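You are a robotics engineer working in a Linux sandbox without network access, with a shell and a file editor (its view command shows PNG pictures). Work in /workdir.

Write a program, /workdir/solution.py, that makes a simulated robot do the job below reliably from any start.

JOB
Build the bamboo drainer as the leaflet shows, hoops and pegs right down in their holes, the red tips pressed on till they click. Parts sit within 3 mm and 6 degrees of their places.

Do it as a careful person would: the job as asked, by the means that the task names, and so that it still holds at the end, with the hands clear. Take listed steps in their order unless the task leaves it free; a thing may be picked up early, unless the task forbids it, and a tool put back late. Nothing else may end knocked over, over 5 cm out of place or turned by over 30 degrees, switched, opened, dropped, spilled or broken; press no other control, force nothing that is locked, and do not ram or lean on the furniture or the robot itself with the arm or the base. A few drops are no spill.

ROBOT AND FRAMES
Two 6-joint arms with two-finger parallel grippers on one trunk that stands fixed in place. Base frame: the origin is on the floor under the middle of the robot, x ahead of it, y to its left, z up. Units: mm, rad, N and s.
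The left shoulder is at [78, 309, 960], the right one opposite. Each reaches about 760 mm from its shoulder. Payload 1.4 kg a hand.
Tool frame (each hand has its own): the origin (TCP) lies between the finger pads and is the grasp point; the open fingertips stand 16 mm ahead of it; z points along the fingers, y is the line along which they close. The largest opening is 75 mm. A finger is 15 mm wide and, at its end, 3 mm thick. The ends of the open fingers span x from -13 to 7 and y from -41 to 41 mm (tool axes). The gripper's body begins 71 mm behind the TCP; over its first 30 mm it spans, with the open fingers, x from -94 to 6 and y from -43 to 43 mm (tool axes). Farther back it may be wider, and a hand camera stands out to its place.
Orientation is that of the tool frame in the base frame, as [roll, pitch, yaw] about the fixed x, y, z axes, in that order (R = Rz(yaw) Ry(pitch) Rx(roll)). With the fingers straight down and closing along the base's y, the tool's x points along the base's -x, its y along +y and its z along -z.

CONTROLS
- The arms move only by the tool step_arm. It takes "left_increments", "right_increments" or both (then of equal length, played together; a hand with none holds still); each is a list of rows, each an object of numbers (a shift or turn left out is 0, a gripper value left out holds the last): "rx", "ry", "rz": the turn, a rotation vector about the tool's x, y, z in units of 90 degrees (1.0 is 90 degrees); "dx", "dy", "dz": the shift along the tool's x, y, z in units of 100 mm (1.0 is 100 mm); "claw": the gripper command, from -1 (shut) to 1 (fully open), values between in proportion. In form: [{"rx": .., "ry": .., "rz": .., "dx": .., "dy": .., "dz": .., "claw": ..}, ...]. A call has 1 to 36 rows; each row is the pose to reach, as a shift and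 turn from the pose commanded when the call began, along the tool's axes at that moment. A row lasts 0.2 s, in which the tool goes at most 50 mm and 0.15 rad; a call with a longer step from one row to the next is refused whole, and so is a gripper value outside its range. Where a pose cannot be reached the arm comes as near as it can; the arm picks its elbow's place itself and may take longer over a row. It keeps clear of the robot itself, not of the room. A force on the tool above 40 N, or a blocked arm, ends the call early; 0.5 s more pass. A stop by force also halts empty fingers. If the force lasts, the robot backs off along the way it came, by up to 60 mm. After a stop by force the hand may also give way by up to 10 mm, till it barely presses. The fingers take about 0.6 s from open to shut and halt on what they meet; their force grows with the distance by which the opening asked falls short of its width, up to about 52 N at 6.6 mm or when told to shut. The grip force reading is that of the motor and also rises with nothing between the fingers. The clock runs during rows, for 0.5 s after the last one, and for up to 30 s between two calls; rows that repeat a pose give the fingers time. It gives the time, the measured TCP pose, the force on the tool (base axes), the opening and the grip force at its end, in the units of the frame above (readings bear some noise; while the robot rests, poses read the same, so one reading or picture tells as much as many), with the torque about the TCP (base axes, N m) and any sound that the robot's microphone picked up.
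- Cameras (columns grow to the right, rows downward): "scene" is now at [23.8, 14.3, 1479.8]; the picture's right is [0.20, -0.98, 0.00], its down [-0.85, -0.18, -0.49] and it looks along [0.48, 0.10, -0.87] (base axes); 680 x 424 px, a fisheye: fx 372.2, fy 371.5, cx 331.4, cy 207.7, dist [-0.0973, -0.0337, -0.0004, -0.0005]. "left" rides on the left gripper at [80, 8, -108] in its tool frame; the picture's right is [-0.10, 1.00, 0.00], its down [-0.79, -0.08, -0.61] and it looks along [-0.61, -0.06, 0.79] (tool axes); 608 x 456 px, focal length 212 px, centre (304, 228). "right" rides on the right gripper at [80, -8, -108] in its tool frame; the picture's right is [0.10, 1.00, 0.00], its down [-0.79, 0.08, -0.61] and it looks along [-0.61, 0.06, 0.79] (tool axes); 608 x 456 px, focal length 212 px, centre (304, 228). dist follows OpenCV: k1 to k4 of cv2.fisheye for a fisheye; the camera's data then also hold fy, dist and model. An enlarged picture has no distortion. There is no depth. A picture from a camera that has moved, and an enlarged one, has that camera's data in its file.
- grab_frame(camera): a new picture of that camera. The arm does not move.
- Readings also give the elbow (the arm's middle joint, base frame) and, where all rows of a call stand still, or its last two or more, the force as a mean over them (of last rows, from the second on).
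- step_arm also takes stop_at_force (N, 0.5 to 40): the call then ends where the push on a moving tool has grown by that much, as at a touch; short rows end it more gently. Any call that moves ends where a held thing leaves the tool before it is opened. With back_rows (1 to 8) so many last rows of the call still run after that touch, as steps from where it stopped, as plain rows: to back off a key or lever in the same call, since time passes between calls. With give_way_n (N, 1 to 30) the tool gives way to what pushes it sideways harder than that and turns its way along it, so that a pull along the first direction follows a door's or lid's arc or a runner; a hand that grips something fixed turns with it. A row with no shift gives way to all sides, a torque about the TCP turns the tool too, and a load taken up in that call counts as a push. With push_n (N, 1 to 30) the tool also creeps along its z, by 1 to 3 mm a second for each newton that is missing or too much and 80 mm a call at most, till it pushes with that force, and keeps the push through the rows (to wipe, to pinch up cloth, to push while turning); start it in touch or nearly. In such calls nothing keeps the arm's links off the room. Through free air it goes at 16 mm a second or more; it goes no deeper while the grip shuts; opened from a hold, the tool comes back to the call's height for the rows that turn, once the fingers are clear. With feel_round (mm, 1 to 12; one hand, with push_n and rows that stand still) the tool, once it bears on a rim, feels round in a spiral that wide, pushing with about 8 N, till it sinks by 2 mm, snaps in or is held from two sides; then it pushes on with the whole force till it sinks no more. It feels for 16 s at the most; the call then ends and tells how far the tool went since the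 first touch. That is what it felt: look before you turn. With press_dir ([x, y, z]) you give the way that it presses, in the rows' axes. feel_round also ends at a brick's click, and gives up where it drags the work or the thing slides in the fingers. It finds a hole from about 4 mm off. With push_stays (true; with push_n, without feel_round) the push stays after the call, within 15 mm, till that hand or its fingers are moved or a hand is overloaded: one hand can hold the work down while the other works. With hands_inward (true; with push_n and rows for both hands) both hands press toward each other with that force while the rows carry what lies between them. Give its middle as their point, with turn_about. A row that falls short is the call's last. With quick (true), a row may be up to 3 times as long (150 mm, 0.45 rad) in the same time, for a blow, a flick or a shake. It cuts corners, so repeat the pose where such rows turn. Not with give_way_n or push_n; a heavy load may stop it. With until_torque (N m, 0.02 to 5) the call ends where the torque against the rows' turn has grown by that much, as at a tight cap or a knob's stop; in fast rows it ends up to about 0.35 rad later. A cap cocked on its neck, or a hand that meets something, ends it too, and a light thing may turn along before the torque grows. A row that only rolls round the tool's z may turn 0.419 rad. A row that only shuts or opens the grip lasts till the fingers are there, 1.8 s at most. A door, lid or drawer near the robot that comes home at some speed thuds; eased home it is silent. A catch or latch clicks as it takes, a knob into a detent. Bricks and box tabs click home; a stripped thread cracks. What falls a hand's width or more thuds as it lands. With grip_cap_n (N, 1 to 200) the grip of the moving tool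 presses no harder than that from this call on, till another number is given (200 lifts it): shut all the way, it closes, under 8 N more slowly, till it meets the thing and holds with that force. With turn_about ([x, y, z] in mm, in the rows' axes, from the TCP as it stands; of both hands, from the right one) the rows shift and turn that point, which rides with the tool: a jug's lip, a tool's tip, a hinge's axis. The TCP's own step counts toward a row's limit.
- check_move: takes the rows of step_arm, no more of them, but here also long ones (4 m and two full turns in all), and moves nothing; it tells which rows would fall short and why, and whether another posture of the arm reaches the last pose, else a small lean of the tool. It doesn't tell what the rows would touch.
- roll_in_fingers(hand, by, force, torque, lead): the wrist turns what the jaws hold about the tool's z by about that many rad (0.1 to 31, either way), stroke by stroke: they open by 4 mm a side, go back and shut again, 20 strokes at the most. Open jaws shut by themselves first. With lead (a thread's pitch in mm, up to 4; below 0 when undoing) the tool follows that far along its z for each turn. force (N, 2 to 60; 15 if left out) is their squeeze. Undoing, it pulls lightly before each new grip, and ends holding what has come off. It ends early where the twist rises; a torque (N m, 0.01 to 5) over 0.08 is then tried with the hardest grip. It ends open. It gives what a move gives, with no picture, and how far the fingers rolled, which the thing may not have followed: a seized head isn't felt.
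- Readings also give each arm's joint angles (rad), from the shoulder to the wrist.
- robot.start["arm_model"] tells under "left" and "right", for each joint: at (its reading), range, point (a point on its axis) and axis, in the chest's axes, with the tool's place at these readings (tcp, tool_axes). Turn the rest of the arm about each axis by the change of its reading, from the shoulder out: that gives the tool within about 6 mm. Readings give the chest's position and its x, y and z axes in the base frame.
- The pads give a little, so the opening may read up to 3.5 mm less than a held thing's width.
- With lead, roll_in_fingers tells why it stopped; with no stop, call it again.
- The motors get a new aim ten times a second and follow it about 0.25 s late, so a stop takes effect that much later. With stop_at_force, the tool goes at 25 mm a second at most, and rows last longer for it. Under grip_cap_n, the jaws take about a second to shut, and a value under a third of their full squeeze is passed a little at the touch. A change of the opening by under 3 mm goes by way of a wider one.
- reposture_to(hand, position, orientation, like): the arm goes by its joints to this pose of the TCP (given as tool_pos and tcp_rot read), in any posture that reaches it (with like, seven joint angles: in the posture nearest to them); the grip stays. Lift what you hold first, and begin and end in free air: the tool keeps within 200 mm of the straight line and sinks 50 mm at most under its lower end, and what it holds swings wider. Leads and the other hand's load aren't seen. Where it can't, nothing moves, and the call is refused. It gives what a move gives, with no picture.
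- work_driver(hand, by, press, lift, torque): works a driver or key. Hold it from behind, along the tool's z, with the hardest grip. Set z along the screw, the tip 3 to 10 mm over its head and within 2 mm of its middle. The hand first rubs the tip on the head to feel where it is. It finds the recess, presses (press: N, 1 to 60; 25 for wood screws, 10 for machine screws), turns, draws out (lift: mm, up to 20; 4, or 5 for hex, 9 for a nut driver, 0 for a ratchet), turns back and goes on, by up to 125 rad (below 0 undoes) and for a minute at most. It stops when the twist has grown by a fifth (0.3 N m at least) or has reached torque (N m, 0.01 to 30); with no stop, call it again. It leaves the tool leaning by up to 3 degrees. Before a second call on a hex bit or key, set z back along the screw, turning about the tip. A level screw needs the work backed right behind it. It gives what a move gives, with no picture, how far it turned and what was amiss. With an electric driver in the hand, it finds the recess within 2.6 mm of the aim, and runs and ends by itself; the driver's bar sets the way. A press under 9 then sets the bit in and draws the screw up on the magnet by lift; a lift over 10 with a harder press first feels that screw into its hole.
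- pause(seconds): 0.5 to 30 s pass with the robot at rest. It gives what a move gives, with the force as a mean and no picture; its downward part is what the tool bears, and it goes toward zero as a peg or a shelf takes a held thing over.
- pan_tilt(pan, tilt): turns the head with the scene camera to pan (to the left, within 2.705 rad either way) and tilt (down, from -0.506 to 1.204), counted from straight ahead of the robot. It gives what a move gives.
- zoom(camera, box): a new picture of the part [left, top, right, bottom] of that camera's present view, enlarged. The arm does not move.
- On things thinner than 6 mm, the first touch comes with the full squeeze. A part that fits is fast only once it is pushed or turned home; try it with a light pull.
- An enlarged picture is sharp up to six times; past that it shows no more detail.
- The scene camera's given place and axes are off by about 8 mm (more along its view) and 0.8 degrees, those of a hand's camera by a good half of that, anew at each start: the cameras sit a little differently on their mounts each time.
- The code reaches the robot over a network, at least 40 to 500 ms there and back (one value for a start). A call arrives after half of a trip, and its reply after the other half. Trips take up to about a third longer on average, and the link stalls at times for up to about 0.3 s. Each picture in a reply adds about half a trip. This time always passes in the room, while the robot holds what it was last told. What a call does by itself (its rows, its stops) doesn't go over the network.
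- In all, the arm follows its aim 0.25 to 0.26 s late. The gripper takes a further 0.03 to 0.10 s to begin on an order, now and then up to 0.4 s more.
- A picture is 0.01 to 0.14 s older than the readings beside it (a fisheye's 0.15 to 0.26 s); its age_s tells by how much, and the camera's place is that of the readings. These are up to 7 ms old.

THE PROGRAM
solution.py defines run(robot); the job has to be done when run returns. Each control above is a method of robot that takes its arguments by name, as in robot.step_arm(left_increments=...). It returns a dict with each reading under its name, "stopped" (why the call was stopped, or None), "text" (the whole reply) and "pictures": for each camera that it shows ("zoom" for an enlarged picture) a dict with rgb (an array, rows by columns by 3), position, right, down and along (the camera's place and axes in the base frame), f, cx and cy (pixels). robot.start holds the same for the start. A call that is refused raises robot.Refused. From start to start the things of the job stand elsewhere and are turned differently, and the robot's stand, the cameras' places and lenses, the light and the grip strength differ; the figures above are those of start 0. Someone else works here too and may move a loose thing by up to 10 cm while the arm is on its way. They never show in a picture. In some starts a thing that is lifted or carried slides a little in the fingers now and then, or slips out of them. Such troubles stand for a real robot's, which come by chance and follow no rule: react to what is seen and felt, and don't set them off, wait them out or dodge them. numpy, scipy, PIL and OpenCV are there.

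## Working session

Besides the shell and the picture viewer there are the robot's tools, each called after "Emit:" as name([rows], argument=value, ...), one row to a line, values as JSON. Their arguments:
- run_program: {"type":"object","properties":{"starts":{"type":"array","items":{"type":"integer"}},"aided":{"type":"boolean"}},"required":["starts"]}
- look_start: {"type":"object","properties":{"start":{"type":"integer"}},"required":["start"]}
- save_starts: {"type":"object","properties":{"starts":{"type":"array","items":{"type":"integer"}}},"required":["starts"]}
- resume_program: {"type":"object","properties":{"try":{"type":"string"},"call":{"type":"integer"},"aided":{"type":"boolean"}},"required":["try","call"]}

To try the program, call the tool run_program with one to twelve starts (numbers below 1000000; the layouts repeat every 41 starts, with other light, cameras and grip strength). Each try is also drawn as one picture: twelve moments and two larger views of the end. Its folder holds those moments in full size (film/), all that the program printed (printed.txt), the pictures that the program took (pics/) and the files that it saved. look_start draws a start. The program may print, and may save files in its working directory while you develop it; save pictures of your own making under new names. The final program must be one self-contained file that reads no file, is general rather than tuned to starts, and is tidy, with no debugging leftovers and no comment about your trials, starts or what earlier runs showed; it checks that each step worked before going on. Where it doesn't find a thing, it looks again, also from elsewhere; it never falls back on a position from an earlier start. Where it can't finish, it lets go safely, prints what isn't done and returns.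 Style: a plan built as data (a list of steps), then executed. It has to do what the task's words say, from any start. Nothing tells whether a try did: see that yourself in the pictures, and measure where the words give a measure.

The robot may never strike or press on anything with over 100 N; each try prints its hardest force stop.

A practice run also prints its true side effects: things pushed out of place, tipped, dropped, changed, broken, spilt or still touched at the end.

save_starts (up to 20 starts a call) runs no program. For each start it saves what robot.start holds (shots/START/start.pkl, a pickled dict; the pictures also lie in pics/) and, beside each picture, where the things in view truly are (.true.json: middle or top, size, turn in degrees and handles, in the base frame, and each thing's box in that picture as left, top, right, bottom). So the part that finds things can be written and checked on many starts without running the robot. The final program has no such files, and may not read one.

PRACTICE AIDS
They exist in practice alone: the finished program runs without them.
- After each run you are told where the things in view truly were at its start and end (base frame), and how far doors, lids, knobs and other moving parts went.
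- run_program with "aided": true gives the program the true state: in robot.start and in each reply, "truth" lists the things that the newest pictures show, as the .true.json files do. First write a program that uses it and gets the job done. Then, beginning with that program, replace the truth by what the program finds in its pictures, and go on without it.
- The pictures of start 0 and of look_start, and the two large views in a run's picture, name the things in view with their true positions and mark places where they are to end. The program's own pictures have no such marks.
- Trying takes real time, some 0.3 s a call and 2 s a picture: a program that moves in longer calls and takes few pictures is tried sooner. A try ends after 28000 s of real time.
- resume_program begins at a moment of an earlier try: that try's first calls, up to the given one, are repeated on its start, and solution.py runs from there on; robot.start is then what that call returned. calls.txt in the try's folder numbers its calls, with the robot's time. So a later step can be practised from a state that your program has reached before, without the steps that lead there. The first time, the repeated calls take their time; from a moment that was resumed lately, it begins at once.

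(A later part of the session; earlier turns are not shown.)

```bash
cd /workdir/dev; cat head.py core.py solids.py
```

```text
from collections import namedtuple
from copy import copy
from dataclasses import dataclass

import cv2
import numpy as np
from scipy.optimize import least_squares
from scipy.spatial import ConvexHull
from scipy.spatial.transform import Rotation

UP = np.array([0.0, 0.0, 1.0])


# ---------------------------------------------------------------- geometry

def unit(v):
    v = np.asarray(v, float)
    return v / np.maximum(np.linalg.norm(v, axis=-1, keepdims=True), 1e-12)


def rot(vector):
    return Rotation.from_rotvec(np.reshape(vector, (-1, 3))).as_matrix().reshape(np.shape(vector) + (3,))


def rotvec(R):
    return Rotation.from_matrix(R).as_rotvec()


def rot_about(axis, angle):
    return rot(np.multiply.outer(angle, np.eye(3)['xyz'.index(axis)]))


def frame(R=None, p=(0.0, 0.0, 0.0)):
    R = np.eye(3) if R is None else np.asarray(R)
    p = np.asarray(p, float)
    T = np.zeros(np.broadcast_shapes(R.shape[:-2], p.shape[:-1]) + (4, 4))
    T[..., :3, :3], T[..., :3, 3], T[..., 3, 3] = R, p, 1.0
    return T


def upright(p, yaw=0.0):
    return frame(rot_about('z', yaw), p)


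def inv(T):
    Rt = np.swapaxes(T[..., :3, :3], -1, -2)
    return frame(Rt, -(Rt @ T[..., :3, 3:])[..., 0])


def carry(T, points):
    """Points given in the frame T, in the frame that T is given in."""
    points = np.asarray(points, float)
    shift = T[..., None, :3, 3] if points.ndim > 1 else T[..., :3, 3]
    return points @ np.swapaxes(T[..., :3, :3], -1, -2) + shift


def shifted(T, d):
    return frame(T[..., :3, :3], T[..., :3, 3] + d)


def nudged(T, x):
    """T shifted by x[:3] and turned about its origin by x[3:], in the outer axes."""
    x = np.asarray(x, float)
    return frame(rot(x[..., 3:]) @ T[..., :3, :3], T[..., :3, 3] + x[..., :3])


def gap(A, B):
    """The nudge that takes A to B."""
    return np.r_[B[:3, 3] - A[:3, 3], rotvec(B[:3, :3] @ A[:3, :3].T)]


def yaw_of(T):
    return np.arctan2(T[1, 0], T[0, 0])


def wrap(angle, period=2 * np.pi):
    return (angle + period / 2) % period - period / 2


# ---------------------------------------------------------------- kinematics

SHOULDER_OUT, UPPER_ARM, FOREARM, WRIST_LINK = 20.0, 264.0, (245.0, 60.0), 74.0
WRIST_TO_TCP = np.array([44.0, 0.0, 166.3])
FINGERS_DOWN = np.diag([-1.0, 1.0, -1.0])
LEAST_BEND = 0.15


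class Chain:
    """One arm's kinematics.  Angles: swing, shoulder, elbow, wrist pitch, wrist yaw, roll,
    all zero with the upper arm upright and the fingers straight down."""

    def __init__(self, model, chest):
        keep = [0, 1, 3, 4, 5, 6]
        side = np.sign(model['axis'][0][2])
        self.root = np.array([*model['point'][0][:2], 0.0]) + chest
        sign = np.array([side, 1, 1, 1, -side, side])
        zero = np.array([0, 0, 1, 1, 1, 0]) * np.pi / 2
        ends = (np.array(model['range'])[keep] - zero[:, None]) * sign[:, None]
        self.low, self.high = ends.min(1), ends.max(1)
        self.low[2] = LEAST_BEND - np.arctan2(*FOREARM)

    def links(self, q):
        """The frames after each joint, and the tool's."""
        q = np.asarray(q, float)
        offsets = (self.root, (SHOULDER_OUT, 0, 0), (0, 0, UPPER_ARM), (FOREARM[0], 0, FOREARM[1]),
                   (0, 0, -WRIST_LINK), (0, 0, 0))
        signs = (1, 1, 1, 1, 1, -1)
        frames, T = [], np.eye(4)
        for i, axis in enumerate('zyyyxz'):
            T = T @ frame(rot_about(axis, signs[i] * q[..., i]), offsets[i])
            frames.append(T)
        return frames + [T @ frame(FINGERS_DOWN, FINGERS_DOWN @ WRIST_TO_TCP)]

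    def forward(self, q):
        return self.links(q)[-1]

    def inverse(self, T):
        """Joint angles for tool poses; the elbow is NaN where the arm is too short."""
        R = T[..., :3, :3]
        wrist = T[..., :3, 3] - R @ WRIST_TO_TCP - self.root
        swing = np.arctan2(wrist[..., 1], wrist[..., 0])
        M = rot_about('z', -swing) @ R @ FINGERS_DOWN
        pitch = np.arctan2(M[..., 0, 2], M[..., 2, 2])
        yaw = -np.arcsin(np.clip(M[..., 1, 2], -1, 1))
        roll = -np.arctan2(M[..., 1, 0], M[..., 1, 1])
        out = np.hypot(wrist[..., 0], wrist[..., 1]) + WRIST_LINK * np.sin(pitch) - SHOULDER_OUT
        rise = wrist[..., 2] + WRIST_LINK * np.cos(pitch)
        fore = np.hypot(*FOREARM)
        cosine = (out ** 2 + rise ** 2 - UPPER_ARM ** 2 - fore ** 2) / (2 * UPPER_ARM * fore)
        bend = np.where(np.abs(cosine) < 1, np.arccos(np.clip(cosine, -1, 1)), np.nan)
        shoulder = np.arctan2(out, rise) - np.arctan2(fore * np.sin(bend), UPPER_ARM + fore * np.cos(bend))
        elbow = bend - np.arctan2(*FOREARM)
        return np.stack([swing, shoulder, elbow, pitch - shoulder - elbow, yaw, roll], -1)

    def margin(self, q):
        """How far the angles are from the joints' ends (rad); negative when out of reach."""
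        spare = np.minimum(q - self.low, self.high - q).min(-1)
        stretch = 4 * (np.cos(LEAST_BEND / 2) - np.cos((q[..., 2] + np.arctan2(*FOREARM)) / 2))
        return np.nan_to_num(np.minimum(spare, stretch), nan=-1.0)


def aimed(p, heading, lean, roll=0.0):
    """A tool pose whose fingers lean from straight down toward heading, rolled about that line."""
    return frame(rot_about('z', heading) @ rot_about('x', roll) @ rot_about('y', np.pi - lean), p)


# ---------------------------------------------------------------- solids

def span(low, high, start, pace):
    """The stretch of t over which start + t * pace lies between low and high."""
    pace = np.where(np.abs(pace) < 1e-9, 1e-9, pace)
    a, b = (low - start) / pace, (high - start) / pace
    return np.minimum(a, b), np.maximum(a, b)


def spaced(length, step):
    count = max(1, int(round(length / step)))
    return (np.arange(count) + 0.5) / count


class Rod:
    """A round rod or tube from a to b; rims names the ends ('a', 'b') that show an edge.
    At a bend, the rims show only where they are part of the outline."""
    swells = np.array([1.0, 1.0, 0.0])

    def __init__(self, a, b, radius, bore=0.0, rims='', radius_b=None, bend=False):
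        a, b = np.asarray(a, float), np.asarray(b, float)
        z = unit(b - a)
        x = unit(np.cross([0.3, 0.9, 0.1], z))
        self.T = frame(np.array([x, np.cross(z, x), z]).T, a)
        self.length, self.bore, self.rims, self.bend = np.linalg.norm(b - a), bore, rims, bend
        self.radii = (radius, radius if radius_b is None else radius_b)
        self.middle, self.reach = (a + b) / 2, np.hypot(self.length / 2, max(self.radii))

    def distance(self, p):
        out = np.hypot(p[..., 0], p[..., 1])
        out = np.maximum(out - max(self.radii), self.bore - out if self.bore else -np.inf)
        along = np.abs(p[..., 2] - self.length / 2) - self.length / 2
        return np.hypot(np.maximum(out, 0), np.maximum(along, 0)) + np.minimum(np.maximum(out, along), 0)

    def balls(self):
        """Balls (x, y, z, radius) that stand in for it."""
        radius = max(self.radii)
        if self.bore:
            angle, z = np.meshgrid(2 * np.pi * spaced(2 * np.pi * radius, 8), np.linspace(0, self.length, 6))
            return np.stack([radius * np.cos(angle), radius * np.sin(angle), z, 0 * z + 1], -1).reshape(-1, 4)
        inset = min(0.6 * radius, self.length / 2)
        z = np.linspace(inset, self.length - inset, 1 + int(np.ceil((self.length - 2 * inset) / max(radius, 6))))
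        return np.c_[0 * z, 0 * z, z, 0 * z + radius]

    def hides(self, eye, p, skin):
        d = p - eye

        def within(radius):
            a, b = (d[:, :2] ** 2).sum(1) + 1e-12, d[:, :2] @ eye[:2]
            root = np.sqrt(np.maximum(b * b - a * (eye[:2] @ eye[:2] - radius ** 2), 0))
            return (-b - root) / a, (-b + root) / a

        first, last = span(skin, self.length - skin, eye[2], d[:, 2])
        enter, leave = within(min(self.radii) - skin)
        first, last = np.maximum(np.maximum(first, enter), 0), np.minimum(np.minimum(last, leave), 1)
        if not self.bore:
            return first < last
        enter, leave = within(self.bore + skin)
        return (first < last) & ((first < enter) | (last > leave))

    def edges(self, eye, step):
        """Points and tangents of its outline and rims as seen from the eye."""
        points, tangents = [], []
        t = spaced(self.length, step)
        radius = self.radii[0] + t * (self.radii[1] - self.radii[0])
        slope = (self.radii[1] - self.radii[0]) / self.length
        away = np.hypot(eye[0], eye[1])
        for side in (-1, 1):
            cosine = np.clip((self.radii[0] + slope * eye[2]) / max(away, 1e-6), -1, 1)
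            if abs(cosine) < 0.95 and self.length > 0.1:
                angle = np.arctan2(eye[1], eye[0]) + side * np.arccos(cosine)
                out = np.array([np.cos(angle), np.sin(angle), 0.0])
                points.append(radius[:, None] * out + np.outer(t * self.length, UP))
                tangents.append(np.tile(unit(UP + slope * out), (len(t), 1)))
        for end in self.rims:
            for r in filter(lambda r: r > 1, (self.radii[end == 'b'], self.bore)):
                angle = 2 * np.pi * spaced(max(2 * np.pi * r, 12 * step), step)
                if self.bend and abs(unit(eye)[2]) < 0.978:
                    continue
                c, s = np.cos(angle), np.sin(angle)
                points.append(np.c_[r * c, r * s, np.full_like(c, self.length * (end == 'b'))])
                tangents.append(np.c_[-s, c, 0 * c])
        return np.vstack(points + [np.zeros((0, 3))]), np.vstack(tangents + [np.zeros((0, 3))])


class Block:
    """The convex hull of some corners; lines are the pairs of points between which it shows edges."""
    swells = np.zeros(3)

    def __init__(self, corners, lines=()):
        self.corners = corners = np.asarray(corners, float)
        self.T = np.eye(4)
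        self.faces = np.unique(ConvexHull(corners).equations.round(6), axis=0)
        self.lines = np.asarray(lines, float)
        self.middle = (corners.min(0) + corners.max(0)) / 2
        self.reach = np.linalg.norm(corners - self.middle, axis=1).max()

    def distance(self, p):
        return (p @ self.faces[:, :3].T + self.faces[:, 3]).max(-1)

    def balls(self):
        points = np.vstack([self.corners, self.edges(None, 8.0)[0]])
        return np.c_[points, np.zeros(len(points))]

    def hides(self, eye, p, skin):
        first, last = span(-1e7, -skin, self.faces[:, :3] @ eye + self.faces[:, 3], (p - eye) @ self.faces[:, :3].T)
        return np.maximum(first.max(1), 0) < np.minimum(last.min(1), 1)

    def edges(self, eye, step):
        points, tangents = [np.zeros((0, 3))], [np.zeros((0, 3))]
        for a, b in self.lines:
            t = spaced(np.linalg.norm(b - a), step)
            points.append(a + np.outer(t, b - a))
            tangents.append(np.tile(unit(b - a), (len(t), 1)))
        return np.vstack(points), np.vstack(tangents)


def box(xs, ys, zs, shown='top'):
    """A box; shown is 'top' for the edges of its top face, 'all' or None."""
    corners = np.array([[x, y, z] for x in xs for y in ys for z in zs], float)
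    lines = [(a, b) for i, a in enumerate(corners) for b in corners[:i] if (a != b).sum() == 1
             and (shown == 'all' or shown == 'top' and a[2] == b[2] == zs[1])]
    return Block(corners, lines)


def placed(solids, T):
    """The solids of a frame T, in the frame that T is given in."""
    solids = [copy(solid) for solid in solids]
    for solid in solids:
        solid.T, solid.middle = T @ solid.T, carry(T, solid.middle)
    return solids


class Body:
    """Solids that keep together, at a pose."""

    def __init__(self, solids, T):
        self.solids, self.T = solids, T

    def at(self, T):
        return Body(self.solids, T)

    def balls(self):
        found = [(self.T @ solid.T, solid.balls()) for solid in self.solids]
        return np.vstack([np.c_[carry(T, balls[:, :3]), balls[:, 3]] for T, balls in found])

    def edges(self, eye, step):
        """Edge points as seen from the eye, their tangents, and the way they go if the body is thicker."""
        found = []
        for solid in self.solids:
            T = self.T @ solid.T
            p, t = solid.edges(carry(inv(T), eye), step)
            found.append([carry(T, p), t @ T[:3, :3].T, unit(p * solid.swells) @ T[:3, :3].T])
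        return [np.vstack(each) for each in zip(*found)]


def hidden(bodies, eye, points, skin=0.15):
    """Which points the bodies hide from the eye."""
    out = np.zeros(len(points), bool)
    rays = unit(points - eye)
    for body in bodies:
        for solid in body.solids:
            middle = carry(body.T, solid.middle) - eye
            near = np.flatnonzero(~out & (middle @ middle - np.maximum(rays @ middle, 0) ** 2 < solid.reach ** 2))
            if len(near):
                back = inv(body.T @ solid.T)
                out[near] = solid.hides(carry(back, eye), carry(back, points[near]), skin)
    return out


def clearance(solids, poses, balls, enough=20.0):
    """For each pose of the solids, their least distance to the balls, up to enough."""
    points = carry(inv(poses), balls[:, :3])
    best = np.full(points.shape[:2], enough)
    for solid in solids:
        near = ((points - solid.middle) ** 2).sum(-1) < (solid.reach + enough + balls[:, 3]) ** 2
        distance = solid.distance(carry(inv(solid.T), points[near])) - balls[np.nonzero(near)[1], 3]
        best[near] = np.minimum(best[near], distance)
    return best.min(1)


def lowest(solids, poses):
    """For each pose of the solids, the height of their lowest point."""
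    balls = Body(solids, np.eye(4)).balls()
    return (carry(poses, balls[:, :3])[..., 2] - balls[:, 3]).min(-1)


def highest(bodies):
    balls = np.vstack([body.balls() for body in bodies])
    return (balls[:, 2] + balls[:, 3]).max()
```

```bash
cd /workdir/dev; cat parts.py hand.py planner.py job.py
```

```text
# ---------------------------------------------------------------- the drainer's parts

@dataclass(eq=False)
class Kind:
    """A kind of thing.  A part's frame lies in the middle of its lower end, a board's in that of its top face."""
    name: str
    solids: list
    tint: str                # its colour, and
    probes: list             # points at which that shows from above
    turns: int               # in how many ways it can be turned and still be the same
    height: float = 0.0
    width: float = 0.0       # between the fingers
    grips: tuple = ()        # heights at which it can be held
    in_fingers: float = 3.0  # how far ahead of the TCP it is held
    squeeze: float = 200.0   # N
    travel: float = 0.0      # how deep it goes into its place
    feel: float = 3.0        # how widely it is circled to find the way in
    push: tuple = (0, 6)     # the least and the most with which it is pressed home (N)
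    feet: tuple = ((0, 0, 0),)
    tumbles: tuple = ()      # the poses in which it may come to rest after a fall
    slots: tuple = ()        # the parts that come in it: kind, x, y, z


def upright_rod(bottom, top, radius, x=0.0, y=0.0, **more):
    return Rod([x, y, bottom], [x, y, top], radius, **more)


def tumbled(height, radius, tilt=90, roll=0):
    """The pose of a part that is tilted by so many degrees and rests on the level with its middle over the origin."""
    tilt, roll = np.radians([tilt, roll])
    return frame(rot_about('y', tilt) @ rot_about('z', roll),
                 (-height / 2 * np.sin(tilt), 0, radius * np.sin(tilt) - min(height * np.cos(tilt), 0)))


ROUND = 36
BOARD_THICKNESS, PACKING_THICKNESS = 25.0, 20.0
NUB_LENGTH, TENON_LENGTH, LEG_LENGTH, CUP_FLOOR, HALF_SPAN = 8.0, 16.0, 18.0, 4.0, 45.0

# On the base, whose ring lies toward +x.
HOOP_ROWS = (-138.15, -106.15, -74.15, -42.15)
LONG_PEG_HOLES = ((4.65, 52.15), (71.65, 52.15))
SHORT_PEG_HOLES = ((4.65, -47.85), (71.65, -47.85))
RING_MIDDLE, RING_HEIGHT = (123.5, 2.2), 12.0
HOLES = np.array([(x, side * HALF_SPAN, 0.0) for x in HOOP_ROWS for side in (1, -1)]
                 + [(x, y, 0.0) for x, y in LONG_PEG_HOLES + SHORT_PEG_HOLES])
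BOARD = box((-163.5, 163.5), (-84.0, 84.0), (-BOARD_THICKNESS, 0.0))
RING = upright_rod(0.0, RING_HEIGHT, 33.4, *RING_MIDDLE, bore=30.1, rims='ab')
MOUTHS = [upright_rod(-0.01, 0.0, radius, x, y, rims='b') for (x, y, _), radius in zip(HOLES, [2.9] * 8 + [4.9] * 4)]


def hoop(name, height):
    bar, corner = height - 3.0, 14.0
    bend = np.linspace(0, np.pi / 2, 5)
    half = [(HALF_SPAN, 2.5)] + list(zip(HALF_SPAN - corner * (1 - np.cos(bend)), bar - corner * (1 - np.sin(bend))))
    line = [(0, y, z) for y, z in half] + [(0, -y, z) for y, z in half[::-1]]
    solids = [Rod(a, b, 2.95, rims='ab', bend=True) for a, b in zip(line, line[1:])]
    solids += [upright_rod(0.0, 2.5, 1.7, y=y, radius_b=2.95, rims='ab') for y in (HALF_SPAN, -HALF_SPAN)]
    return Kind(name, solids, 'grey', [(0, y, bar) for y in (-20, 20)], 2, height, width=6.0, grips=(bar,),
                in_fingers=-5.0, travel=LEG_LENGTH, feel=6.0, push=(6, 15),
                feet=((0, HALF_SPAN, 0), (0, -HALF_SPAN, 0)),
                tumbles=[tumbled(height, 3.0, tilt) for tilt in (90, 70, 50, 35, 20)])


def peg(name, height):
    bevel, shoulder = TENON_LENGTH + 0.9, height - NUB_LENGTH
    solids = [upright_rod(0.0, 2.0, 3.6, radius_b=4.9, rims='a'), upright_rod(2.0, bevel, 4.9, rims='a'),
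              upright_rod(bevel, shoulder, 6.85, rims='ab'), upright_rod(shoulder, height - 2, 3.9),
              upright_rod(height - 2, height, 3.9, radius_b=3.05, rims='b')]
    return Kind(name, solids, 'bamboo', [(0, 0, 35), (0, 0, shoulder - 12)], ROUND, height, width=14.0,
                grips=(shoulder - 24, shoulder - 14), travel=TENON_LENGTH, feel=6.0, push=(6, 15),
                tumbles=[tumbled(height, 6.85)])


TALL_HOOP, LOW_HOOP = hoop('tall hoop', 115.3), hoop('low hoop', 79.7)
LONG_PEG, SHORT_PEG = peg('long peg', 133.0), peg('short peg', 93.0)
CUP = Kind('cup', [upright_rod(CUP_FLOOR, 90.0, 29.0, bore=26.6, rims='b'),
                   upright_rod(1.4, CUP_FLOOR, 29.0, bore=0.1, rims='a')],
           'red', [(15, 0, 88), (-15, 0, 88), (0, 15, 88), (0, -15, 88)], ROUND, 90.0, width=58.0, grips=(64.0, 78.0),
           in_fingers=0.0, squeeze=20.0, travel=RING_HEIGHT, tumbles=[tumbled(90.0, 29.0), tumbled(90.0, 29.0, 180)])
DIVIDER = Kind('divider', [box((-25, 25), (-1.15, 1.15), (0, 80), 'all'), box((-1.15, 1.15), (-25, 25), (0, 80), 'all'),
                           upright_rod(80.0, 108.5, 6.9, rims='ab')],
               'grey', [(0, 0, z) for z in (60, 80, 100)], 4, 110.0, width=14.0, grips=(97.0, 103.0),
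               in_fingers=5.0, travel=CUP.height - CUP_FLOOR, tumbles=[tumbled(110.0, 18.5, roll=45)])
TIP = Kind('red tip', [upright_rod(0.0, 1.25, 7.6), upright_rod(-0.01, 0.0, 4.0, rims='a'),
                       upright_rod(1.25, 16.3, 8.88, rims='a'), upright_rod(16.3, 19.2, 8.88, radius_b=7.48, rims='b')],
           'red', [(0, 0, 6), (3, 3, 16), (-3, -3, 16)], ROUND, 19.2, width=17.7, grips=(15.0,), in_fingers=7.0,
           travel=NUB_LENGTH, feel=2.0, push=(15, 15), tumbles=[tumbled(19.2, 8.88), tumbled(19.2, 8.88, 180)])
BASE = Kind('base', [BOARD, RING] + MOUTHS, 'red',
            [(RING_MIDDLE[0] + x, RING_MIDDLE[1] + y, 10) for x, y in ((32, 0), (-32, 0), (0, 32), (0, -32))], 1)
PACKINGS = [
    Kind('hoop packing', [box((-94.5, 94.5), (-129.5, 129.5), (-PACKING_THICKNESS, 0.0))], 'grey', [], 1,
         slots=[(kind, x, -60, -17) for kind, x in zip((LOW_HOOP, TALL_HOOP) * 2, (-66, -22, 22, 66))]),
    Kind('peg packing', [box((-74.5, 74.5), (-129.5, 129.5), (-PACKING_THICKNESS, 0.0))], 'grey', [], 1,
         slots=[(kind, x, y, -16) for kind, y in ((LONG_PEG, 85), (SHORT_PEG, 20)) for x in (-35, 35)]),
]
LOOSE_PARTS = [CUP, DIVIDER, TIP, TIP, TIP, TIP]


# ---------------------------------------------------------------- the plan

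# number: the leaflet's step; spot: where the part's lower end comes to lie, in the base's frame.
Step = namedtuple('Step', 'number kind spot')
LEAFLET = (
    [Step(2, TALL_HOOP, (x, 0.0, -LEG_LENGTH)) for x in HOOP_ROWS[:2]]
    + [Step(3, LOW_HOOP, (x, 0.0, -LEG_LENGTH)) for x in HOOP_ROWS[2:]]
    + [Step(4, CUP, (*RING_MIDDLE, 0.0)), Step(5, DIVIDER, (*RING_MIDDLE, CUP_FLOOR))]
    + [Step(6, LONG_PEG, (x, y, -TENON_LENGTH)) for x, y in LONG_PEG_HOLES]
    + [Step(7, SHORT_PEG, (x, y, -TENON_LENGTH)) for x, y in SHORT_PEG_HOLES]
    + [Step(8, TIP, (x, y, kind.height - TENON_LENGTH - NUB_LENGTH))
       for kind, holes in ((LONG_PEG, LONG_PEG_HOLES), (SHORT_PEG, SHORT_PEG_HOLES)) for x, y in holes])


# ---------------------------------------------------------------- the hand's shape (tool frame)

FULL_OPENING, FINGER_END = 75.0, 16.0
# Along a finger: z, its back edge and its thickness.
FINGER_SECTIONS = ((FINGER_END, -6.5, 3.0), (-10.0, -30.0, 6.5), (-54.0, -81.0, 25.0), (-71.0, -100.0, 25.0))
FINGER_FRONT = 6.5
PALM = [box((-97, 6), (-43, 43), (-101, -71), None), Rod([-44, 0, -101], [-44, 0, -150], 31.0),
        box((-97, -60), (-20, 20), (-150, -101), None), Rod([-79, 0, -166], [-9, 0, -166], 34.0),
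        Rod([-44, 0, -150], [-44, 0, -260], 42.0), box((-15, 80), (-14, 14), (-128, -114), None)]


def fingers(narrow, wide=None):
    """The room that the fingers take up between two openings."""
    wide = narrow if wide is None else wide
    return [Block([(x, side * y, z) for z, back, thickness in sections for x in (back, FINGER_FRONT)
                   for y in (narrow / 2, wide / 2 + thickness)])
            for side in (-1, 1) for sections in (FINGER_SECTIONS[:2], FINGER_SECTIONS[1:])]


def camera_housing(mount):
    return Block(carry(mount, box((-13, 13), (-13, 13), (-26, 0)).corners))


# ---------------------------------------------------------------- choosing grasps

BACK_OFF = 30.0      # how far the open hand stands back along its fingers before and after a grasp
FINGER_ROOM = 9.0    # between each open finger and the part
HEADROOM = 18.0      # between what travels and the highest thing on the table
LEAST_MARGIN, LEAST_CLEARANCE, USUAL_ROOM_COST = 0.05, 2.5, 0.9
HAND_VIEW = np.array([304.0, 228.0]) / 212.0


def stands(T):
    return T[2, 2] > 0.95


def turnings(kind):
    return upright([0, 0, 0], 2 * np.pi * np.arange(kind.turns) / kind.turns)


def grips(kind, is_tumbled):
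    """The tool poses, in the part's frame, at which it can be held, by turning and manner; and each manner's cost.
    A part that has tumbled may also be held from below, nearer the fingertips and, a hoop, by a leg."""
    if len(kind.feet) > 1:
        holds = [(0, kind.grips[0], 90, roll) for roll in range(-55, 56, 5)]
        holds += [(y, kind.height - 28, 0, 0) for _, y, _ in kind.feet if is_tumbled]
    else:
        holds = [(0, z, heading, 0) for z in kind.grips for heading in range(0, 360 // kind.turns, 10)]
    aheads = [kind.in_fingers] + [9.0, 11.5, 14.0, 16.5] * is_tumbled
    y, z, *angles, ahead = np.array([(*hold, lean, ahead) for hold in holds for ahead in aheads
                                     for lean in range(-10, 191 if is_tumbled else 66, 5)], float).T
    heading, roll, lean = np.radians(angles)
    poses = aimed(np.c_[0 * y, y, z], heading, lean, roll) @ frame(None, -np.outer(ahead, UP))
    return turnings(kind)[:, None] @ poses, 0.05 * np.abs(z - kind.grips[0]) + 0.2 * (ahead - kind.in_fingers)


def backed(T, distance=BACK_OFF):
    return T @ frame(None, -np.multiply.outer(distance, UP))


def opening_for(kind):
    return min(FULL_OPENING, kind.width + 2 * FINGER_ROOM)


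def column(model, T, pivot, rise, step=12.0):
    """Tool poses from T straight up; where the arm needs it they lean back about the pivot."""
    heights = np.linspace(0, rise, 2 + int(rise / step))
    across = unit(np.cross(T[:3, 3] - model.root, UP))
    tilts = nudged(frame(None, pivot), np.outer(np.radians(np.arange(0, 31)), np.r_[0, 0, 0, across]))
    poses = shifted(tilts @ frame(None, -pivot) @ T, heights[:, None, None] * UP)
    good = model.margin(model.inverse(poses)) > LEAST_MARGIN
    least = np.maximum.accumulate(np.where(good.any(1), good.argmax(1), good.shape[1] - 1))
    return poses[np.arange(len(heights)), least]


class Site:
    """Where a part is taken or put: rates tool poses by reach, room and what the hand's camera sees."""
    least_margin, least_room = LEAST_MARGIN, LEAST_CLEARANCE

    def __init__(self, model, kind, T, depth, obstacles, floor):
        self.model, self.kind, self.T, self.depth, self.obstacles, self.floor = model, kind, T, depth, obstacles, floor
        self.ceiling = highest(obstacles + [Body(kind.solids, T)]) + HEADROOM
        self.balls = np.vstack([body.balls() for body in obstacles])
        self.balls = self.balls[np.linalg.norm(self.balls[:, :2] - T[:2, 3], axis=1) < 300]
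        self.mouths = carry(T, kind.feet) + depth * UP

    def loaded_way(self, tool):
        """Tool poses from the part's seat up to where it clears everything."""
        rise = max(self.ceiling - lowest(self.kind.solids, self.T), self.depth + 30.0) + 6.0
        return column(self.model, tool, self.T[:3, 3], rise)

    def empty_way(self, tool):
        """Tool poses from the grasp, back along the fingers and up to where the hand clears everything."""
        start = backed(tool)
        rise = max(self.ceiling - lowest(self.model.shell + fingers(FULL_OPENING), start), 20.0)
        return np.concatenate([backed(tool, np.array([0.0, 0.33, 0.67]) * BACK_OFF),
                               column(self.model, start, start[:3, 3], rise)])

    def rough_cost(self, tools):
        """A first rating of many poses; room_cost adds to it."""
        clear = shifted(tools, (self.depth + 12.0) * UP)
        margin = self.model.margin(self.model.inverse(np.stack([tools, clear, backed(tools)]))).min(0)
        good = (margin > self.least_margin) & (lowest(fingers(opening_for(self.kind)), tools) > self.floor - 0.5)
        cost = np.where(good, 0.1 / np.maximum(margin, LEAST_MARGIN), np.inf)
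        cost += (np.arccos(np.clip(-tools[..., 2, 2], -1, 1)) / 0.8) ** 2
        for rise, weight in ((0.0, 12.0), (25.0, 4.0)):
            seen = carry(inv(shifted(clear, rise * UP) @ self.model.mount), self.mouths)
            aside = (np.abs(seen[..., :2]) / np.maximum(seen[..., 2:], 1.0) / HAND_VIEW).max(-1)
            cost += weight * np.clip(aside - 0.75, 0, 0.5).mean(-1)
        return cost

    def room_cost(self, tool, is_place):
        kind, shell = self.kind, self.model.shell
        loaded, empty = self.loaded_way(tool), self.empty_way(tool)
        if self.model.margin(self.model.inverse(np.concatenate([loaded, empty]))).min() < self.least_margin:
            return np.inf
        shut, wide = fingers(kind.width), fingers(opening_for(kind))
        carried = loaded @ inv(tool) @ self.T
        room = min(clearance(shell + shut, loaded, self.balls).min(), clearance(shell + wide, empty, self.balls).min(),
                   clearance(fingers(kind.width, opening_for(kind)), tool[None], self.balls).min(),
                   clearance(shell, tool[None], Body(kind.solids, self.T).balls()).min(),
                   lowest(shell, tool) - self.floor - 5.0,
                   *clearance(kind.solids, carried[carried[:, 2, 3] > self.T[2, 3] + self.depth + 20.0], self.balls))
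        if room < self.least_room:
            return np.inf
        over = shifted(tool, (self.depth + 8.0) * UP) if is_place else backed(tool)
        eye = carry(over, self.model.mount[:3, 3])
        watched = np.vstack([self.mouths + rise * UP + [x, y, 0] for rise in (1, 12) for x, y in
                             ((0, 0), (5, 0), (-5, 0), (0, 5), (0, -5))])
        others = [body for body in self.obstacles if np.linalg.norm(body.T[:2, 3] - self.T[:2, 3]) > 10.0]
        unseen = hidden(others + [Body(shut if is_place else wide, over)], eye, watched).mean()
        return 12.0 / room + (6.0 if is_place else 1.5) * unseen - USUAL_ROOM_COST


def cheapest_grasp(picks, place):
    """The best way from one of the sites picks to the site place: index of the site, both tool poses, cost."""
    sites = [place] + picks
    G, extra = grips(place.kind, not all(stands(site.T) for site in sites))
    tools = np.array([site.T @ G for site in sites])
    cost = np.array([site.rough_cost(poses) for site, poses in zip(sites, tools)])
    examined = np.zeros(cost.shape, bool)
    while True:
        total = cost[0].min(0) + cost[1:].min((0, 1)) + extra
        manner = total.argmin()
        if not np.isfinite(total[manner]):
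            return None
        site, turn = np.unravel_index(cost[1:, :, manner].argmin(), cost[1:].shape[:2])
        ends = [(0, cost[0, :, manner].argmin(), manner), (site + 1, turn, manner)]
        waiting = [end for end in ends if not examined[end]]
        if not waiting:
            return site, tools[ends[1]], tools[ends[0]], total[manner]
        cost[waiting[0]] += sites[waiting[0][0]].room_cost(tools[waiting[0]], waiting[0][0] == 0)
        examined[waiting[0]] = True


def cheapest_placing(place, grip):
    """The best tool pose at the site for a part that is already held so; None if there is none.
    It may use up some of the reserve that was left when the grasp was chosen."""
    place.least_margin, place.least_room = 0.3 * LEAST_MARGIN, 0.3 * LEAST_CLEARANCE
    tools = place.T @ turnings(place.kind) @ grip
    cost = [rough + place.room_cost(tool, True) if np.isfinite(rough) else rough
            for tool, rough in zip(tools, place.rough_cost(tools))]
    return tools[np.argmin(cost)] if np.isfinite(min(cost)) else None


# ---------------------------------------------------------------- the job

TRIES = 8
LOOKOUTS = ((300, 150), (440, 150), (440, 400), (300, 400))    # ahead of the chest and out to the arm's side


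def make_plan(base, arms):
    """The leaflet's steps in its order; within one, the place farthest from the arm comes first."""
    def far_first(step):
        root = arms[step.number > 5].model.root
        return step.number, -np.linalg.norm((carry(base, step.spot) - root)[:2])

    return sorted(LEAFLET, key=far_first)


def insist(action, *arguments):
    """Does something, anew as long as it goes wrong; the last trouble is passed on."""
    for _ in range(TRIES - 1):
        try:
            return action(*arguments)
        except Trouble as trouble:
            print(f'Once more: {trouble}.')
    return action(*arguments)


def look_around(bench, arms, thing):
    """Looks from above, with the hands' cameras, for a thing that the scene camera does not show."""
    ceiling = bench.ceiling()
    for arm in arms:
        for ahead, aside in LOOKOUTS:
            if thing.pose is None:
                spot = bench.chest[:2] + (ahead, aside * np.sign(arm.rest[0]))
                outward = unit(spot - arm.model.root[:2])
                arm.travel(arm.reach(aimed([*spot, ceiling + 40.0], np.arctan2(*outward[::-1]), 0.2)), ceiling)
                thing.put(bench.search(thing, [spot + 110.0 * outward], 170.0, arm))
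        arm.park(ceiling)


def handler_for(bench, arms, parts, place):
    """A handler for the handiest of the parts, by the nearest arm that can bring it to the place; or None."""
    for arm in sorted(arms, key=lambda arm: abs(arm.model.root[1] - parts[0].middle[1])):
        found = cheapest_grasp([bench.site(arm, part, part.place) for part in parts], bench.site(arm, parts[0], place))
        if found:
            return Handler(arm, bench, parts[found[0]], found[1])
    return None


def choose(bench, arms, kind, goal):
    """A handler for a part of that kind, and where it is to go: to the goal, or to a stopover on its way there.
    First comes a part that is in its place but not yet home, then one that has tumbled."""
    candidates = goal.holder.parts_at(goal.pose, kind) or [
        part for part in bench.parts if part.kind is kind and part.holder is not bench.base]
    if all((part.holder or part).pose is None for part in candidates):
        look_around(bench, arms, candidates[0].holder or candidates[0])
    parts = [part for part in candidates if (part.holder or part).pose is not None]
    if not parts:
        raise Trouble(f'the {kind.name} is nowhere to be seen')
    for group in [part for part in parts if not stands(part.T)], [part for part in parts if stands(part.T)]:
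        handler = group and handler_for(bench, arms, group, goal)
        if handler:
            return handler, goal
    for part in parts:
        for stopover in bench.stopovers(part):
            if any(cheapest_grasp([bench.site(arm, part, stopover)], bench.site(arm, part, goal)) for arm in arms):
                handler = handler_for(bench, arms, [part], stopover)
                if handler:
                    return handler, stopover
    raise Trouble(f'neither hand can bring the {kind.name} to its place')


def move(bench, handler, place):
    """Takes the part to the place.  However that goes, the hand ends empty and out of the way."""
    try:
        handler.take()
        handler.deliver(place)
    except Trouble as trouble:
        insist(handler.retreat)
        if not handler.held:
            raise
        print(f'Once more: {trouble}.')
        bench.review()
        handler.deliver(place)
    finally:
        insist(handler.leave_off)


def carry_out(bench, arms, step):
    """Gets a part home in the step's place."""
    goal = Place(frame(None, step.spot), bench.base)

    def is_done():
        return any(part.is_fitted for part in bench.base.parts_at(goal.pose, step.kind))

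    if not is_done():
        bench.review()
    if not is_done():
        move(bench, *choose(bench, arms, step.kind, goal))
    if not is_done():
        raise Trouble(f'the {step.kind.name} has been set down to be taken in another way')


def run(robot):
    to_do = list(LEAFLET)
    try:
        arms = [Arm(robot, side) for side in ('left', 'right')]
        for arm in arms:
            insist(arm.park, lowest(fingers(FULL_OPENING), arm.tool) - HEADROOM)
        bench = insist(Bench, robot)
        insist(bench.review)
        for arm in arms:
            insist(calibrate, arm, bench)
        for step in make_plan(bench.base.T, arms):
            insist(carry_out, bench, arms, step)
            to_do.remove(step)
        print('The drainer is built.')
    except (Trouble, robot.Refused) as trouble:
        print(f'Stopped: {trouble}.')
    for step in to_do:
        print(f'Not done: step {step.number}, a {step.kind.name}.')
```

```bash
cd /workdir/dev; cat skills.py
```

```text
# ---------------------------------------------------------------- handling a part

HOVER, FIRST_DIP = 7.0, 7.0    # how far over its mouth a part is aimed, and how far it is first let down into it
GIVE = 1.0                     # how much lower than it is a part reads when it rests on something
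LAST_STRETCH = 7.0             # only this near its seat is a part pushed hard
ASIDES = (0, 0, 1.5, -1.5, 0, 1.5j, -1.5j, 3.0, -3.0, 0)    # along the line of sight and across it
SLIDES = (0.0, 5.0, 10.0, 15.0, 20.0, 25.0)                 # how far a part may have slid down in the fingers
HELD_FAST, HELD_LOOSELY = doubt((0.2, 0.1, 0.2), (0.1, 0.2, 0.1)), doubt((3, 0.5, 3), (1.5, 6, 2))
LEAST_SUPPORT = 0.5
RIGHT_DOWN, UPRIGHT = 3.0, np.radians(0.8)    # how high a part may look in its seat, and how far it may lean


class Track:
    """The pose of some solids as the hand's camera makes it out, and the nudges that are still likely."""

    def __init__(self, solids, T, spread, pivot, swell=0.08):
        self.solids, self.T, self.spread, self.pivot, self.swell = solids, T, spread, pivot, swell

    def fit(self, view, others, drift, carrier=np.eye(4)):
        likely = joined(self.spread, own_axes(self.T, drift))
        return align(view, Body(self.solids, carrier @ self.T), others, likely, self.pivot, swell=self.swell)

    def accept(self, fit, carrier=np.eye(4)):
        self.T, self.spread = inv(carrier) @ fit.T, fit.spread


class Handler:
    """Takes one part with one arm, at the tool's pose grasp, and brings it to another place."""

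    def __init__(self, arm, bench, part, grasp):
        self.arm, self.bench, self.part, self.kind = arm, bench, part, part.kind
        self.origin, self.grasp, self.held = part.place, grasp, None
        self.niches = [part.place] if part.holder else []
        arm.sounds = []

    # -- looking

    def watch(self, thing, spot):
        """Begins to follow a thing with the hand's camera; spot is the point that matters."""
        likely = doubt((4, 4, 2), (0.5, 0.5, 1.5) if stands(thing.T) else 3.0)
        self.track = Track(thing.whole(), thing.T, own_axes(thing.T, likely), carry(inv(thing.T), spot))
        self.thing, self.included, self.anchor = thing, [thing] + thing.contents, thing.T
        self.looked_from, self.bias = self.arm.tool, np.zeros(3)

    def narrow_to(self, place):
        """Goes on with just what the part goes into: another part, or else the base's ring and empty holes."""
        host = next(iter(self.thing.parts_at(place.pose)), None)
        if host:
            spot = carry(inv(host.T) @ self.anchor, self.track.pivot)
            self.track = Track(host.kind.solids, self.as_seen(host.T), doubt((1.5, 1.5, 1.0), (0.7, 0.7, 0.1)), spot)
            self.thing, self.anchor = host, host.T
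        else:
            feet = np.vstack([[0, 0, 0]] + [carry(part.pose, part.kind.feet) for part in self.thing.contents])
            self.track.solids = [RING] + [mouth for mouth in MOUTHS
                                          if np.linalg.norm((feet - mouth.middle)[:, :2], axis=1).min() > 5]
        self.included = [self.thing]

    def as_seen(self, T):
        """A pose of the bench, where the hand's camera has it."""
        return self.track.T @ inv(self.anchor) @ T

    def surroundings(self, but=()):
        return [body.at(self.as_seen(body.T)) for body in self.bench.bodies(but)] + self.arm.in_the_way()

    def carried(self):
        return [Body(self.kind.solids, self.arm.tool @ self.held.T)] if self.held else []

    def picture(self, reach):
        points = [carry(self.track.T, around([self.track.pivot], reach))]
        return self.arm.view(np.vstack(points + [body.balls()[:, :3] for body in self.carried()]), 10.0)

    def look(self, reach, needed=True, at_held=True):
        """Takes a picture of the held part and so far round the spot, and brings both up to date."""
        view = self.picture(reach)
        if self.held and at_held:
            self.look_at_held(view)
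        moved = np.linalg.norm(gap(self.looked_from, self.arm.tool) * [1, 1, 1, 200, 200, 200])
        drift = doubt(0.6 + min(0.02 * moved, 1.5), 0.1 + min(0.002 * moved, 0.3))
        fit = self.track.fit(view, self.surroundings(self.included) + self.carried(), drift)
        if fit.support >= LEAST_SUPPORT:
            self.track.accept(fit)
            self.looked_from = self.arm.tool
        elif needed or fit.count >= 60 and not self.sees_whole():
            raise Trouble(f'the hand does not see the {self.thing.kind.name} where it was')
        return view

    def sees_whole(self):
        """Whether a wide picture shows what is watched, with all that stands on it, where it was."""
        whole = self.thing.holder or self.thing
        others = self.surroundings([whole] + whole.contents) + self.carried()
        return align(self.picture(150.0), Body(whole.whole(), self.as_seen(whole.T)), others,
                     doubt(1.5, 0.3)).support >= LEAST_SUPPORT

    def look_at_held(self, view=None):
        """Brings the held part's pose up to date.  That it has slid is believed of a close picture only."""
        points = self.carried()[0].balls()[:, :3]
        close = view or self.arm.view(np.vstack([points, points - SLIDES[-2] * UP]), 12.0)
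        tool, others = self.arm.tool, self.surroundings()
        fit = self.held.fit(close, others, HELD_FAST, tool)
        if fit.count < 12:
            return
        downward = joined(HELD_FAST, np.r_[2.5 * tool[2, :3], 0, 0, 0][:, None])
        rivals = [(self.held.fit(close, others, drift, shifted(tool, -slide * UP)), handicap + 0.003 * slide)
                  for drift, handicap in ((downward, 0.06), (HELD_LOOSELY, 0.15)) for slide in SLIDES]
        rival, handicap = max(rivals, key=lambda pair: pair[0].support - pair[1])
        if rival.support - handicap > fit.support or fit.support < LEAST_SUPPORT:
            if view:
                return self.look_at_held()
            fit = rival
        if fit.support < LEAST_SUPPORT:
            raise Trouble(f'the hand does not see the {self.kind.name} between its fingers')
        self.held.accept(fit, tool)

    def seen_in_place(self, view, seat):
        """The part's pose on the bench, taking it that its lower end is in line with its seat; or None."""
        fit = align(view, Body(self.kind.solids, self.as_seen(seat)), self.surroundings([self.part]),
                    doubt((0.3, 0.3, 3.0), (1.5, 1.5, 2.0)), self.kind.travel / 2 * UP, swell=0.3)
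        return self.anchor @ inv(self.track.T) @ fit.T if fit.support >= LEAST_SUPPORT and fit.count >= 20 else None

    # -- taking

    def grips_it(self):
        return -4.0 < self.arm.opening - self.kind.width < 2.0

    def approach(self, site):
        """Brings the open hand to the part, looking at it on the way."""
        arm, kind, part, tool = self.arm, self.kind, self.part, self.grasp
        way, reach = site.empty_way(tool), kind.height / 2 + (50 if part.holder else 15)
        arm.travel(arm.reach(way[-1]), site.ceiling - 5, opening=opening_for(kind))
        self.watch(part.holder or part, part.middle)
        self.look(reach, needed=False)
        rise = way[-1, 2, 3] - way[3, 2, 3]
        for height in (rise / 2, 0.0) if rise > 60 else (0.0,):
            way = site.empty_way(self.as_seen(tool))[:2:-1]
            arm.go(way[(way[:, 2, 3] > way[-1, 2, 3] + height - 1) & (way[:, 2, 3] < arm.tool[2, 3] + 6)])
            self.look(reach)

    def take(self):
        arm, kind, part, tool = self.arm, self.kind, self.part, self.grasp
        site, grip_point = self.bench.site(arm, part, part.place), kind.in_fingers * UP
        try:
            self.approach(site)
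        except Trouble:
            found = None if part.holder else self.bench.search(part, [part.middle[:2]], 130.0, arm)
            if found is not None:
                part.put(found)
            raise
        arm.settle(backed(self.as_seen(tool)), grip_point, np.array([2.0, 2.0, 2.5, 0.03, 0.03, 0.03]))
        arm.go(site.empty_way(self.as_seen(tool))[2::-1], 10.0)
        lies_low = part.middle[2] < site.floor + 8.0
        arm.settle(shifted(self.as_seen(tool), -2.0 * lies_low * UP), grip_point,
                   np.array([1.2, 1.2, 1.5, 0.02, 0.02, 0.02]), 3 if lies_low else 5)
        arm.set_opening(0.0, grip_cap_n=kind.squeeze)
        if not self.grips_it():
            raise Trouble(f'the fingers closed to {arm.opening:.0f} mm on the {kind.name}')
        held, meant = inv(arm.tool) @ self.as_seen(part.T), inv(tool) @ part.T
        pivot = carry(inv(meant), grip_point)
        self.held = Track(kind.solids, shifted(meant, (carry(held, pivot) - grip_point) * [1, 0, 1]),
                          own_axes(meant, doubt((1.5, 0.8, 1.5), (1.0, 1.5, 1.0))), pivot, swell=0.3)
        self.way_out = site.loaded_way(self.as_seen(tool))
        self.bench.lift(part)
        arm.go(self.way_out[1:4], 6.0)
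        arm.go(self.way_out[3:])
        self.look_at_held()

    # -- delivering

    def deliver(self, place):
        arm, board = self.arm, place.holder or self.bench.base
        site = self.bench.site(arm, self.part, place)
        tool = cheapest_placing(site, inv(self.held.T))
        if tool is None:
            raise Trouble(f'the {self.kind.name} cannot be brought to its place as it is held')
        seat, way = tool @ self.held.T, site.loaded_way(tool)
        arm.travel(arm.reach(way[-1]), site.ceiling - 5, self.load())
        self.watch(board, seat[:3, 3] + site.depth * UP)
        if place.holder:
            self.fit_in(site, seat, Place(inv(board.T) @ seat, board))
        else:
            self.set_down(way)
            self.release(Place(seat, None))

    def set_down(self, way):
        """Goes down this way, which leads up, till the part rests."""
        self.arm.go(way[:0:-1])
        self.arm.settle(shifted(way[0], -2.0 * UP), self.held.T[:3, 3], np.array([2, 2, 1.5, 0.03, 0.03, 0.03]), 3)

    def fit_in(self, site, seat, place):
        arm, kind = self.arm, self.kind
        self.look(90.0, needed=False)
        for height in kind.travel + np.array([45.0, 18.0]):
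            way = site.loaded_way(self.goal(seat, 0.0))[::-1]
            rise, now = (way @ self.held.T)[:, 2, 3] - self.as_seen(seat)[2, 3], self.offset(seat)[2]
            if now > height + 12:
                arm.go(way[(rise > height - 6) & (rise < now + 6)])
                self.look(70.0)
        if place.holder is self.bench.base:
            self.narrow_to(place)
        self.niches.append(place)
        arm.sounds = []
        for aside in ASIDES:
            correction = self.enter(seat, aside)
            if self.press(seat) and self.is_in(seat):
                return self.let_go(seat, place)
            self.bias = self.bias + correction
            rise = np.linspace(0, kind.travel + HOVER + 3 - self.offset(seat)[2], 6)[1:]
            arm.go(shifted(arm.tool, np.outer(rise, UP)), 6.0)
        raise Trouble(f'the {kind.name} does not go into its place')

    def load(self):
        return placed(self.kind.solids, self.held.T) if self.held else []

    def goal(self, seat, height):
        """The tool's pose at which the held part is so far over its seat."""
        return shifted(self.as_seen(seat), self.bias + height * UP) @ inv(self.held.T)

    def offset(self, seat):
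        """The nudge from the seat to the held part."""
        return gap(shifted(self.as_seen(seat), self.bias), self.arm.tool @ self.held.T)

    def enter(self, seat, aside):
        """Aims the part's lower end at the mouth of its place, or so far aside, and feels for the way in.

        Pictures leave some doubt along the line of sight.  If the part stays on the edge, its height there
        settles that: gives the shift of the aim that follows from it."""
        arm, kind, foot = self.arm, self.kind, self.held.T[:3, 3]
        tolerance = np.array([0.8, 0.8, 2.0, 0.015, 0.015, 0.01 if len(kind.feet) > 1 else 0.04])
        for _ in range(4):
            arm.settle(self.goal(seat, kind.travel + HOVER), foot, tolerance)
            self.look(30.0, needed=False)
            if (np.abs(self.offset(seat) / tolerance)[[0, 1, 3, 4, 5]] < 2.5).all():
                break
        sight = unit(seat[:3, 3] + kind.travel * UP - arm.model.camera(arm.q)[:3, 3])
        aside = aside * (unit(sight[:2]) @ [1, 1j])
        seat = shifted(seat, [aside.real, aside.imag, 0.0])
        arm.settle(self.goal(seat, kind.travel + 3.0), foot, tolerance, 4)
        arm.spiral(self.goal(seat, kind.travel - FIRST_DIP), foot, kind.feel)
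        height = self.offset(seat)[2] - kind.travel + GIVE
        return sight * sight[2] / (sight[2] ** 2 + 0.15) * height * (-4.5 < height < 15.0)

    def clicked(self):
        at_seat = self.kind is TIP and self.niches
        return bool(at_seat) and any('snap' in sound or 'click' in sound for sound in self.arm.sounds)

    def press(self, seat):
        """Lets the part down, pushing harder where it sticks, and eases off again; whether it got down."""
        arm, foot, (least, most) = self.arm, self.held.T[:3, 3], self.kind.push
        lag, force, left = arm.aim - arm.q, 0.0, self.offset(seat)[2]
        stretch = NUB_LENGTH + 1.0 if self.kind is TIP else LAST_STRETCH
        for _ in range(40):
            if self.clicked() or left < -ASTRAY or np.linalg.norm(self.offset(seat)[:2]) > ASTRAY:
                break
            try:
                arm.bear(arm.reach(self.goal(seat, left - max(3.0, left / 3))), lag, foot, force)
            except Trouble:
                if not self.grips_it():
                    raise
                break
            before, left = left, self.offset(seat)[2]
            lag = lag + 0.4 * (arm.reach(self.goal(seat, left)) - arm.q)
            if before - left < 1.0:
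                if force >= (least if left < 1.0 else most if left < stretch else 3.0):
                    break
                force += 3.0
        arm.bear(arm.reach(self.goal(seat, self.offset(seat)[2])), arm.sag + arm.heading * FRICTION / 2, foot, 0.0)
        return self.clicked() if self.kind is TIP else left < stretch

    def is_in(self, seat):
        """Whether the part is so deep in its place that it can be let go."""
        self.arm.settle(self.goal(seat, self.offset(seat)[2] - 1.0), self.kind.in_fingers * UP,
                        np.array([1.0, 1.0, 3.0, 0.03, 0.03, 0.03]), 3)
        if self.kind is TIP:
            return True
        found = self.seen_in_place(self.look(30.0, needed=False, at_held=False), seat)
        height = self.offset(seat)[2] if found is None else found[2, 3] - seat[2, 3]
        return height < min(0.4 * self.kind.travel, LAST_STRETCH)

    def set_upright(self, tool):
        """A hoop has play in its holes.  The fingers go back to where it should stand, and close on it there."""
        arm, tool = self.arm, self.as_seen(tool)
        arm.go(backed(tool, np.linspace(BACK_OFF, 0.0, 4)[1:]), 10.0)
        arm.settle(tool, self.kind.in_fingers * UP, np.array([0.7, 0.7, 2.5, 0.03, 0.03, 0.03]))
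        arm.set_opening(self.kind.width)
        self.back_off()

    def let_go(self, seat, place):
        """Leaves the part in its seat and makes sure that it stays there; of a tip, its click has told that."""
        arm, part, board, tool = self.arm, self.part, place.holder, seat @ inv(self.held.T)
        self.release(place)
        if part.is_fitted:
            return
        self.track.pivot, reach = carry(inv(self.anchor), part.middle), self.kind.height / 2 + 15
        found = self.seen_in_place(self.look(reach, needed=False), seat)
        for _ in range(3):
            if found is not None and len(self.kind.feet) > 1 and abs(found[:3, 2] @ seat[:3, 0]) > UPRIGHT:
                self.set_upright(tool)
                found = self.seen_in_place(self.look(reach, needed=False), seat)
        if found is None or found[2, 3] > seat[2, 3] + RIGHT_DOWN - 0.5:
            arm.rise(part.middle[2] + self.kind.height / 2 + 2 * HEADROOM)
            self.watch(board, part.middle)
            found = self.seen_in_place(self.look(90.0, needed=False), seat)
        part.is_fitted = found is None or found[2, 3] < seat[2, 3] + RIGHT_DOWN
        if found is None:
            self.bench.lose(part, part.middle, self.niches)
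            raise Trouble(f'the hand does not see the {self.kind.name} in its place')
        if not part.is_fitted:
            part.put(inv(board.T) @ found, board)
            raise Trouble(f'the {self.kind.name} has not stayed right down')

    # -- leaving off

    def back_off(self):
        self.arm.set_opening(opening_for(self.kind))
        self.arm.go(backed(self.arm.tool, np.linspace(10.0, BACK_OFF, 3)), 10.0)

    def release(self, place):
        self.held = self.bench.lifted = None
        self.part.put(*place)
        self.part.is_fitted = self.clicked()
        self.back_off()

    def retreat(self):
        """Takes the hand up and out of the scene camera's way, with the part if it still has it."""
        arm = self.arm
        if self.held and self.clicked():
            self.release(self.niches[-1])
        if self.held and not self.grips_it():
            self.held = None
            self.bench.lose(self.part, arm.tool[:3, 3], self.niches)
        if not self.held and arm.opening < self.kind.width + FINGER_ROOM:
            arm.set_opening(opening_for(self.kind))
            if lowest(fingers(arm.opening), arm.tool) < self.bench.ceiling() - HEADROOM:
                arm.go(backed(arm.tool, [BACK_OFF]), 10.0)
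        arm.park(self.bench.ceiling(), self.load())

    def put_back(self):
        """Returns the part to where it was taken: by sight, or failing that, the way it came."""
        try:
            self.deliver(self.origin)
        except Trouble:
            self.retreat()
        if self.held:
            self.arm.travel(self.arm.reach(self.way_out[-1]), self.bench.ceiling(), self.load())
            self.set_down(self.way_out)
            self.release(Place(None, None))
            self.bench.lose(self.part, self.way_out[0, :3, 3], self.niches)

    def leave_off(self):
        self.retreat()
        if self.held:
            self.put_back()
            self.retreat()
```

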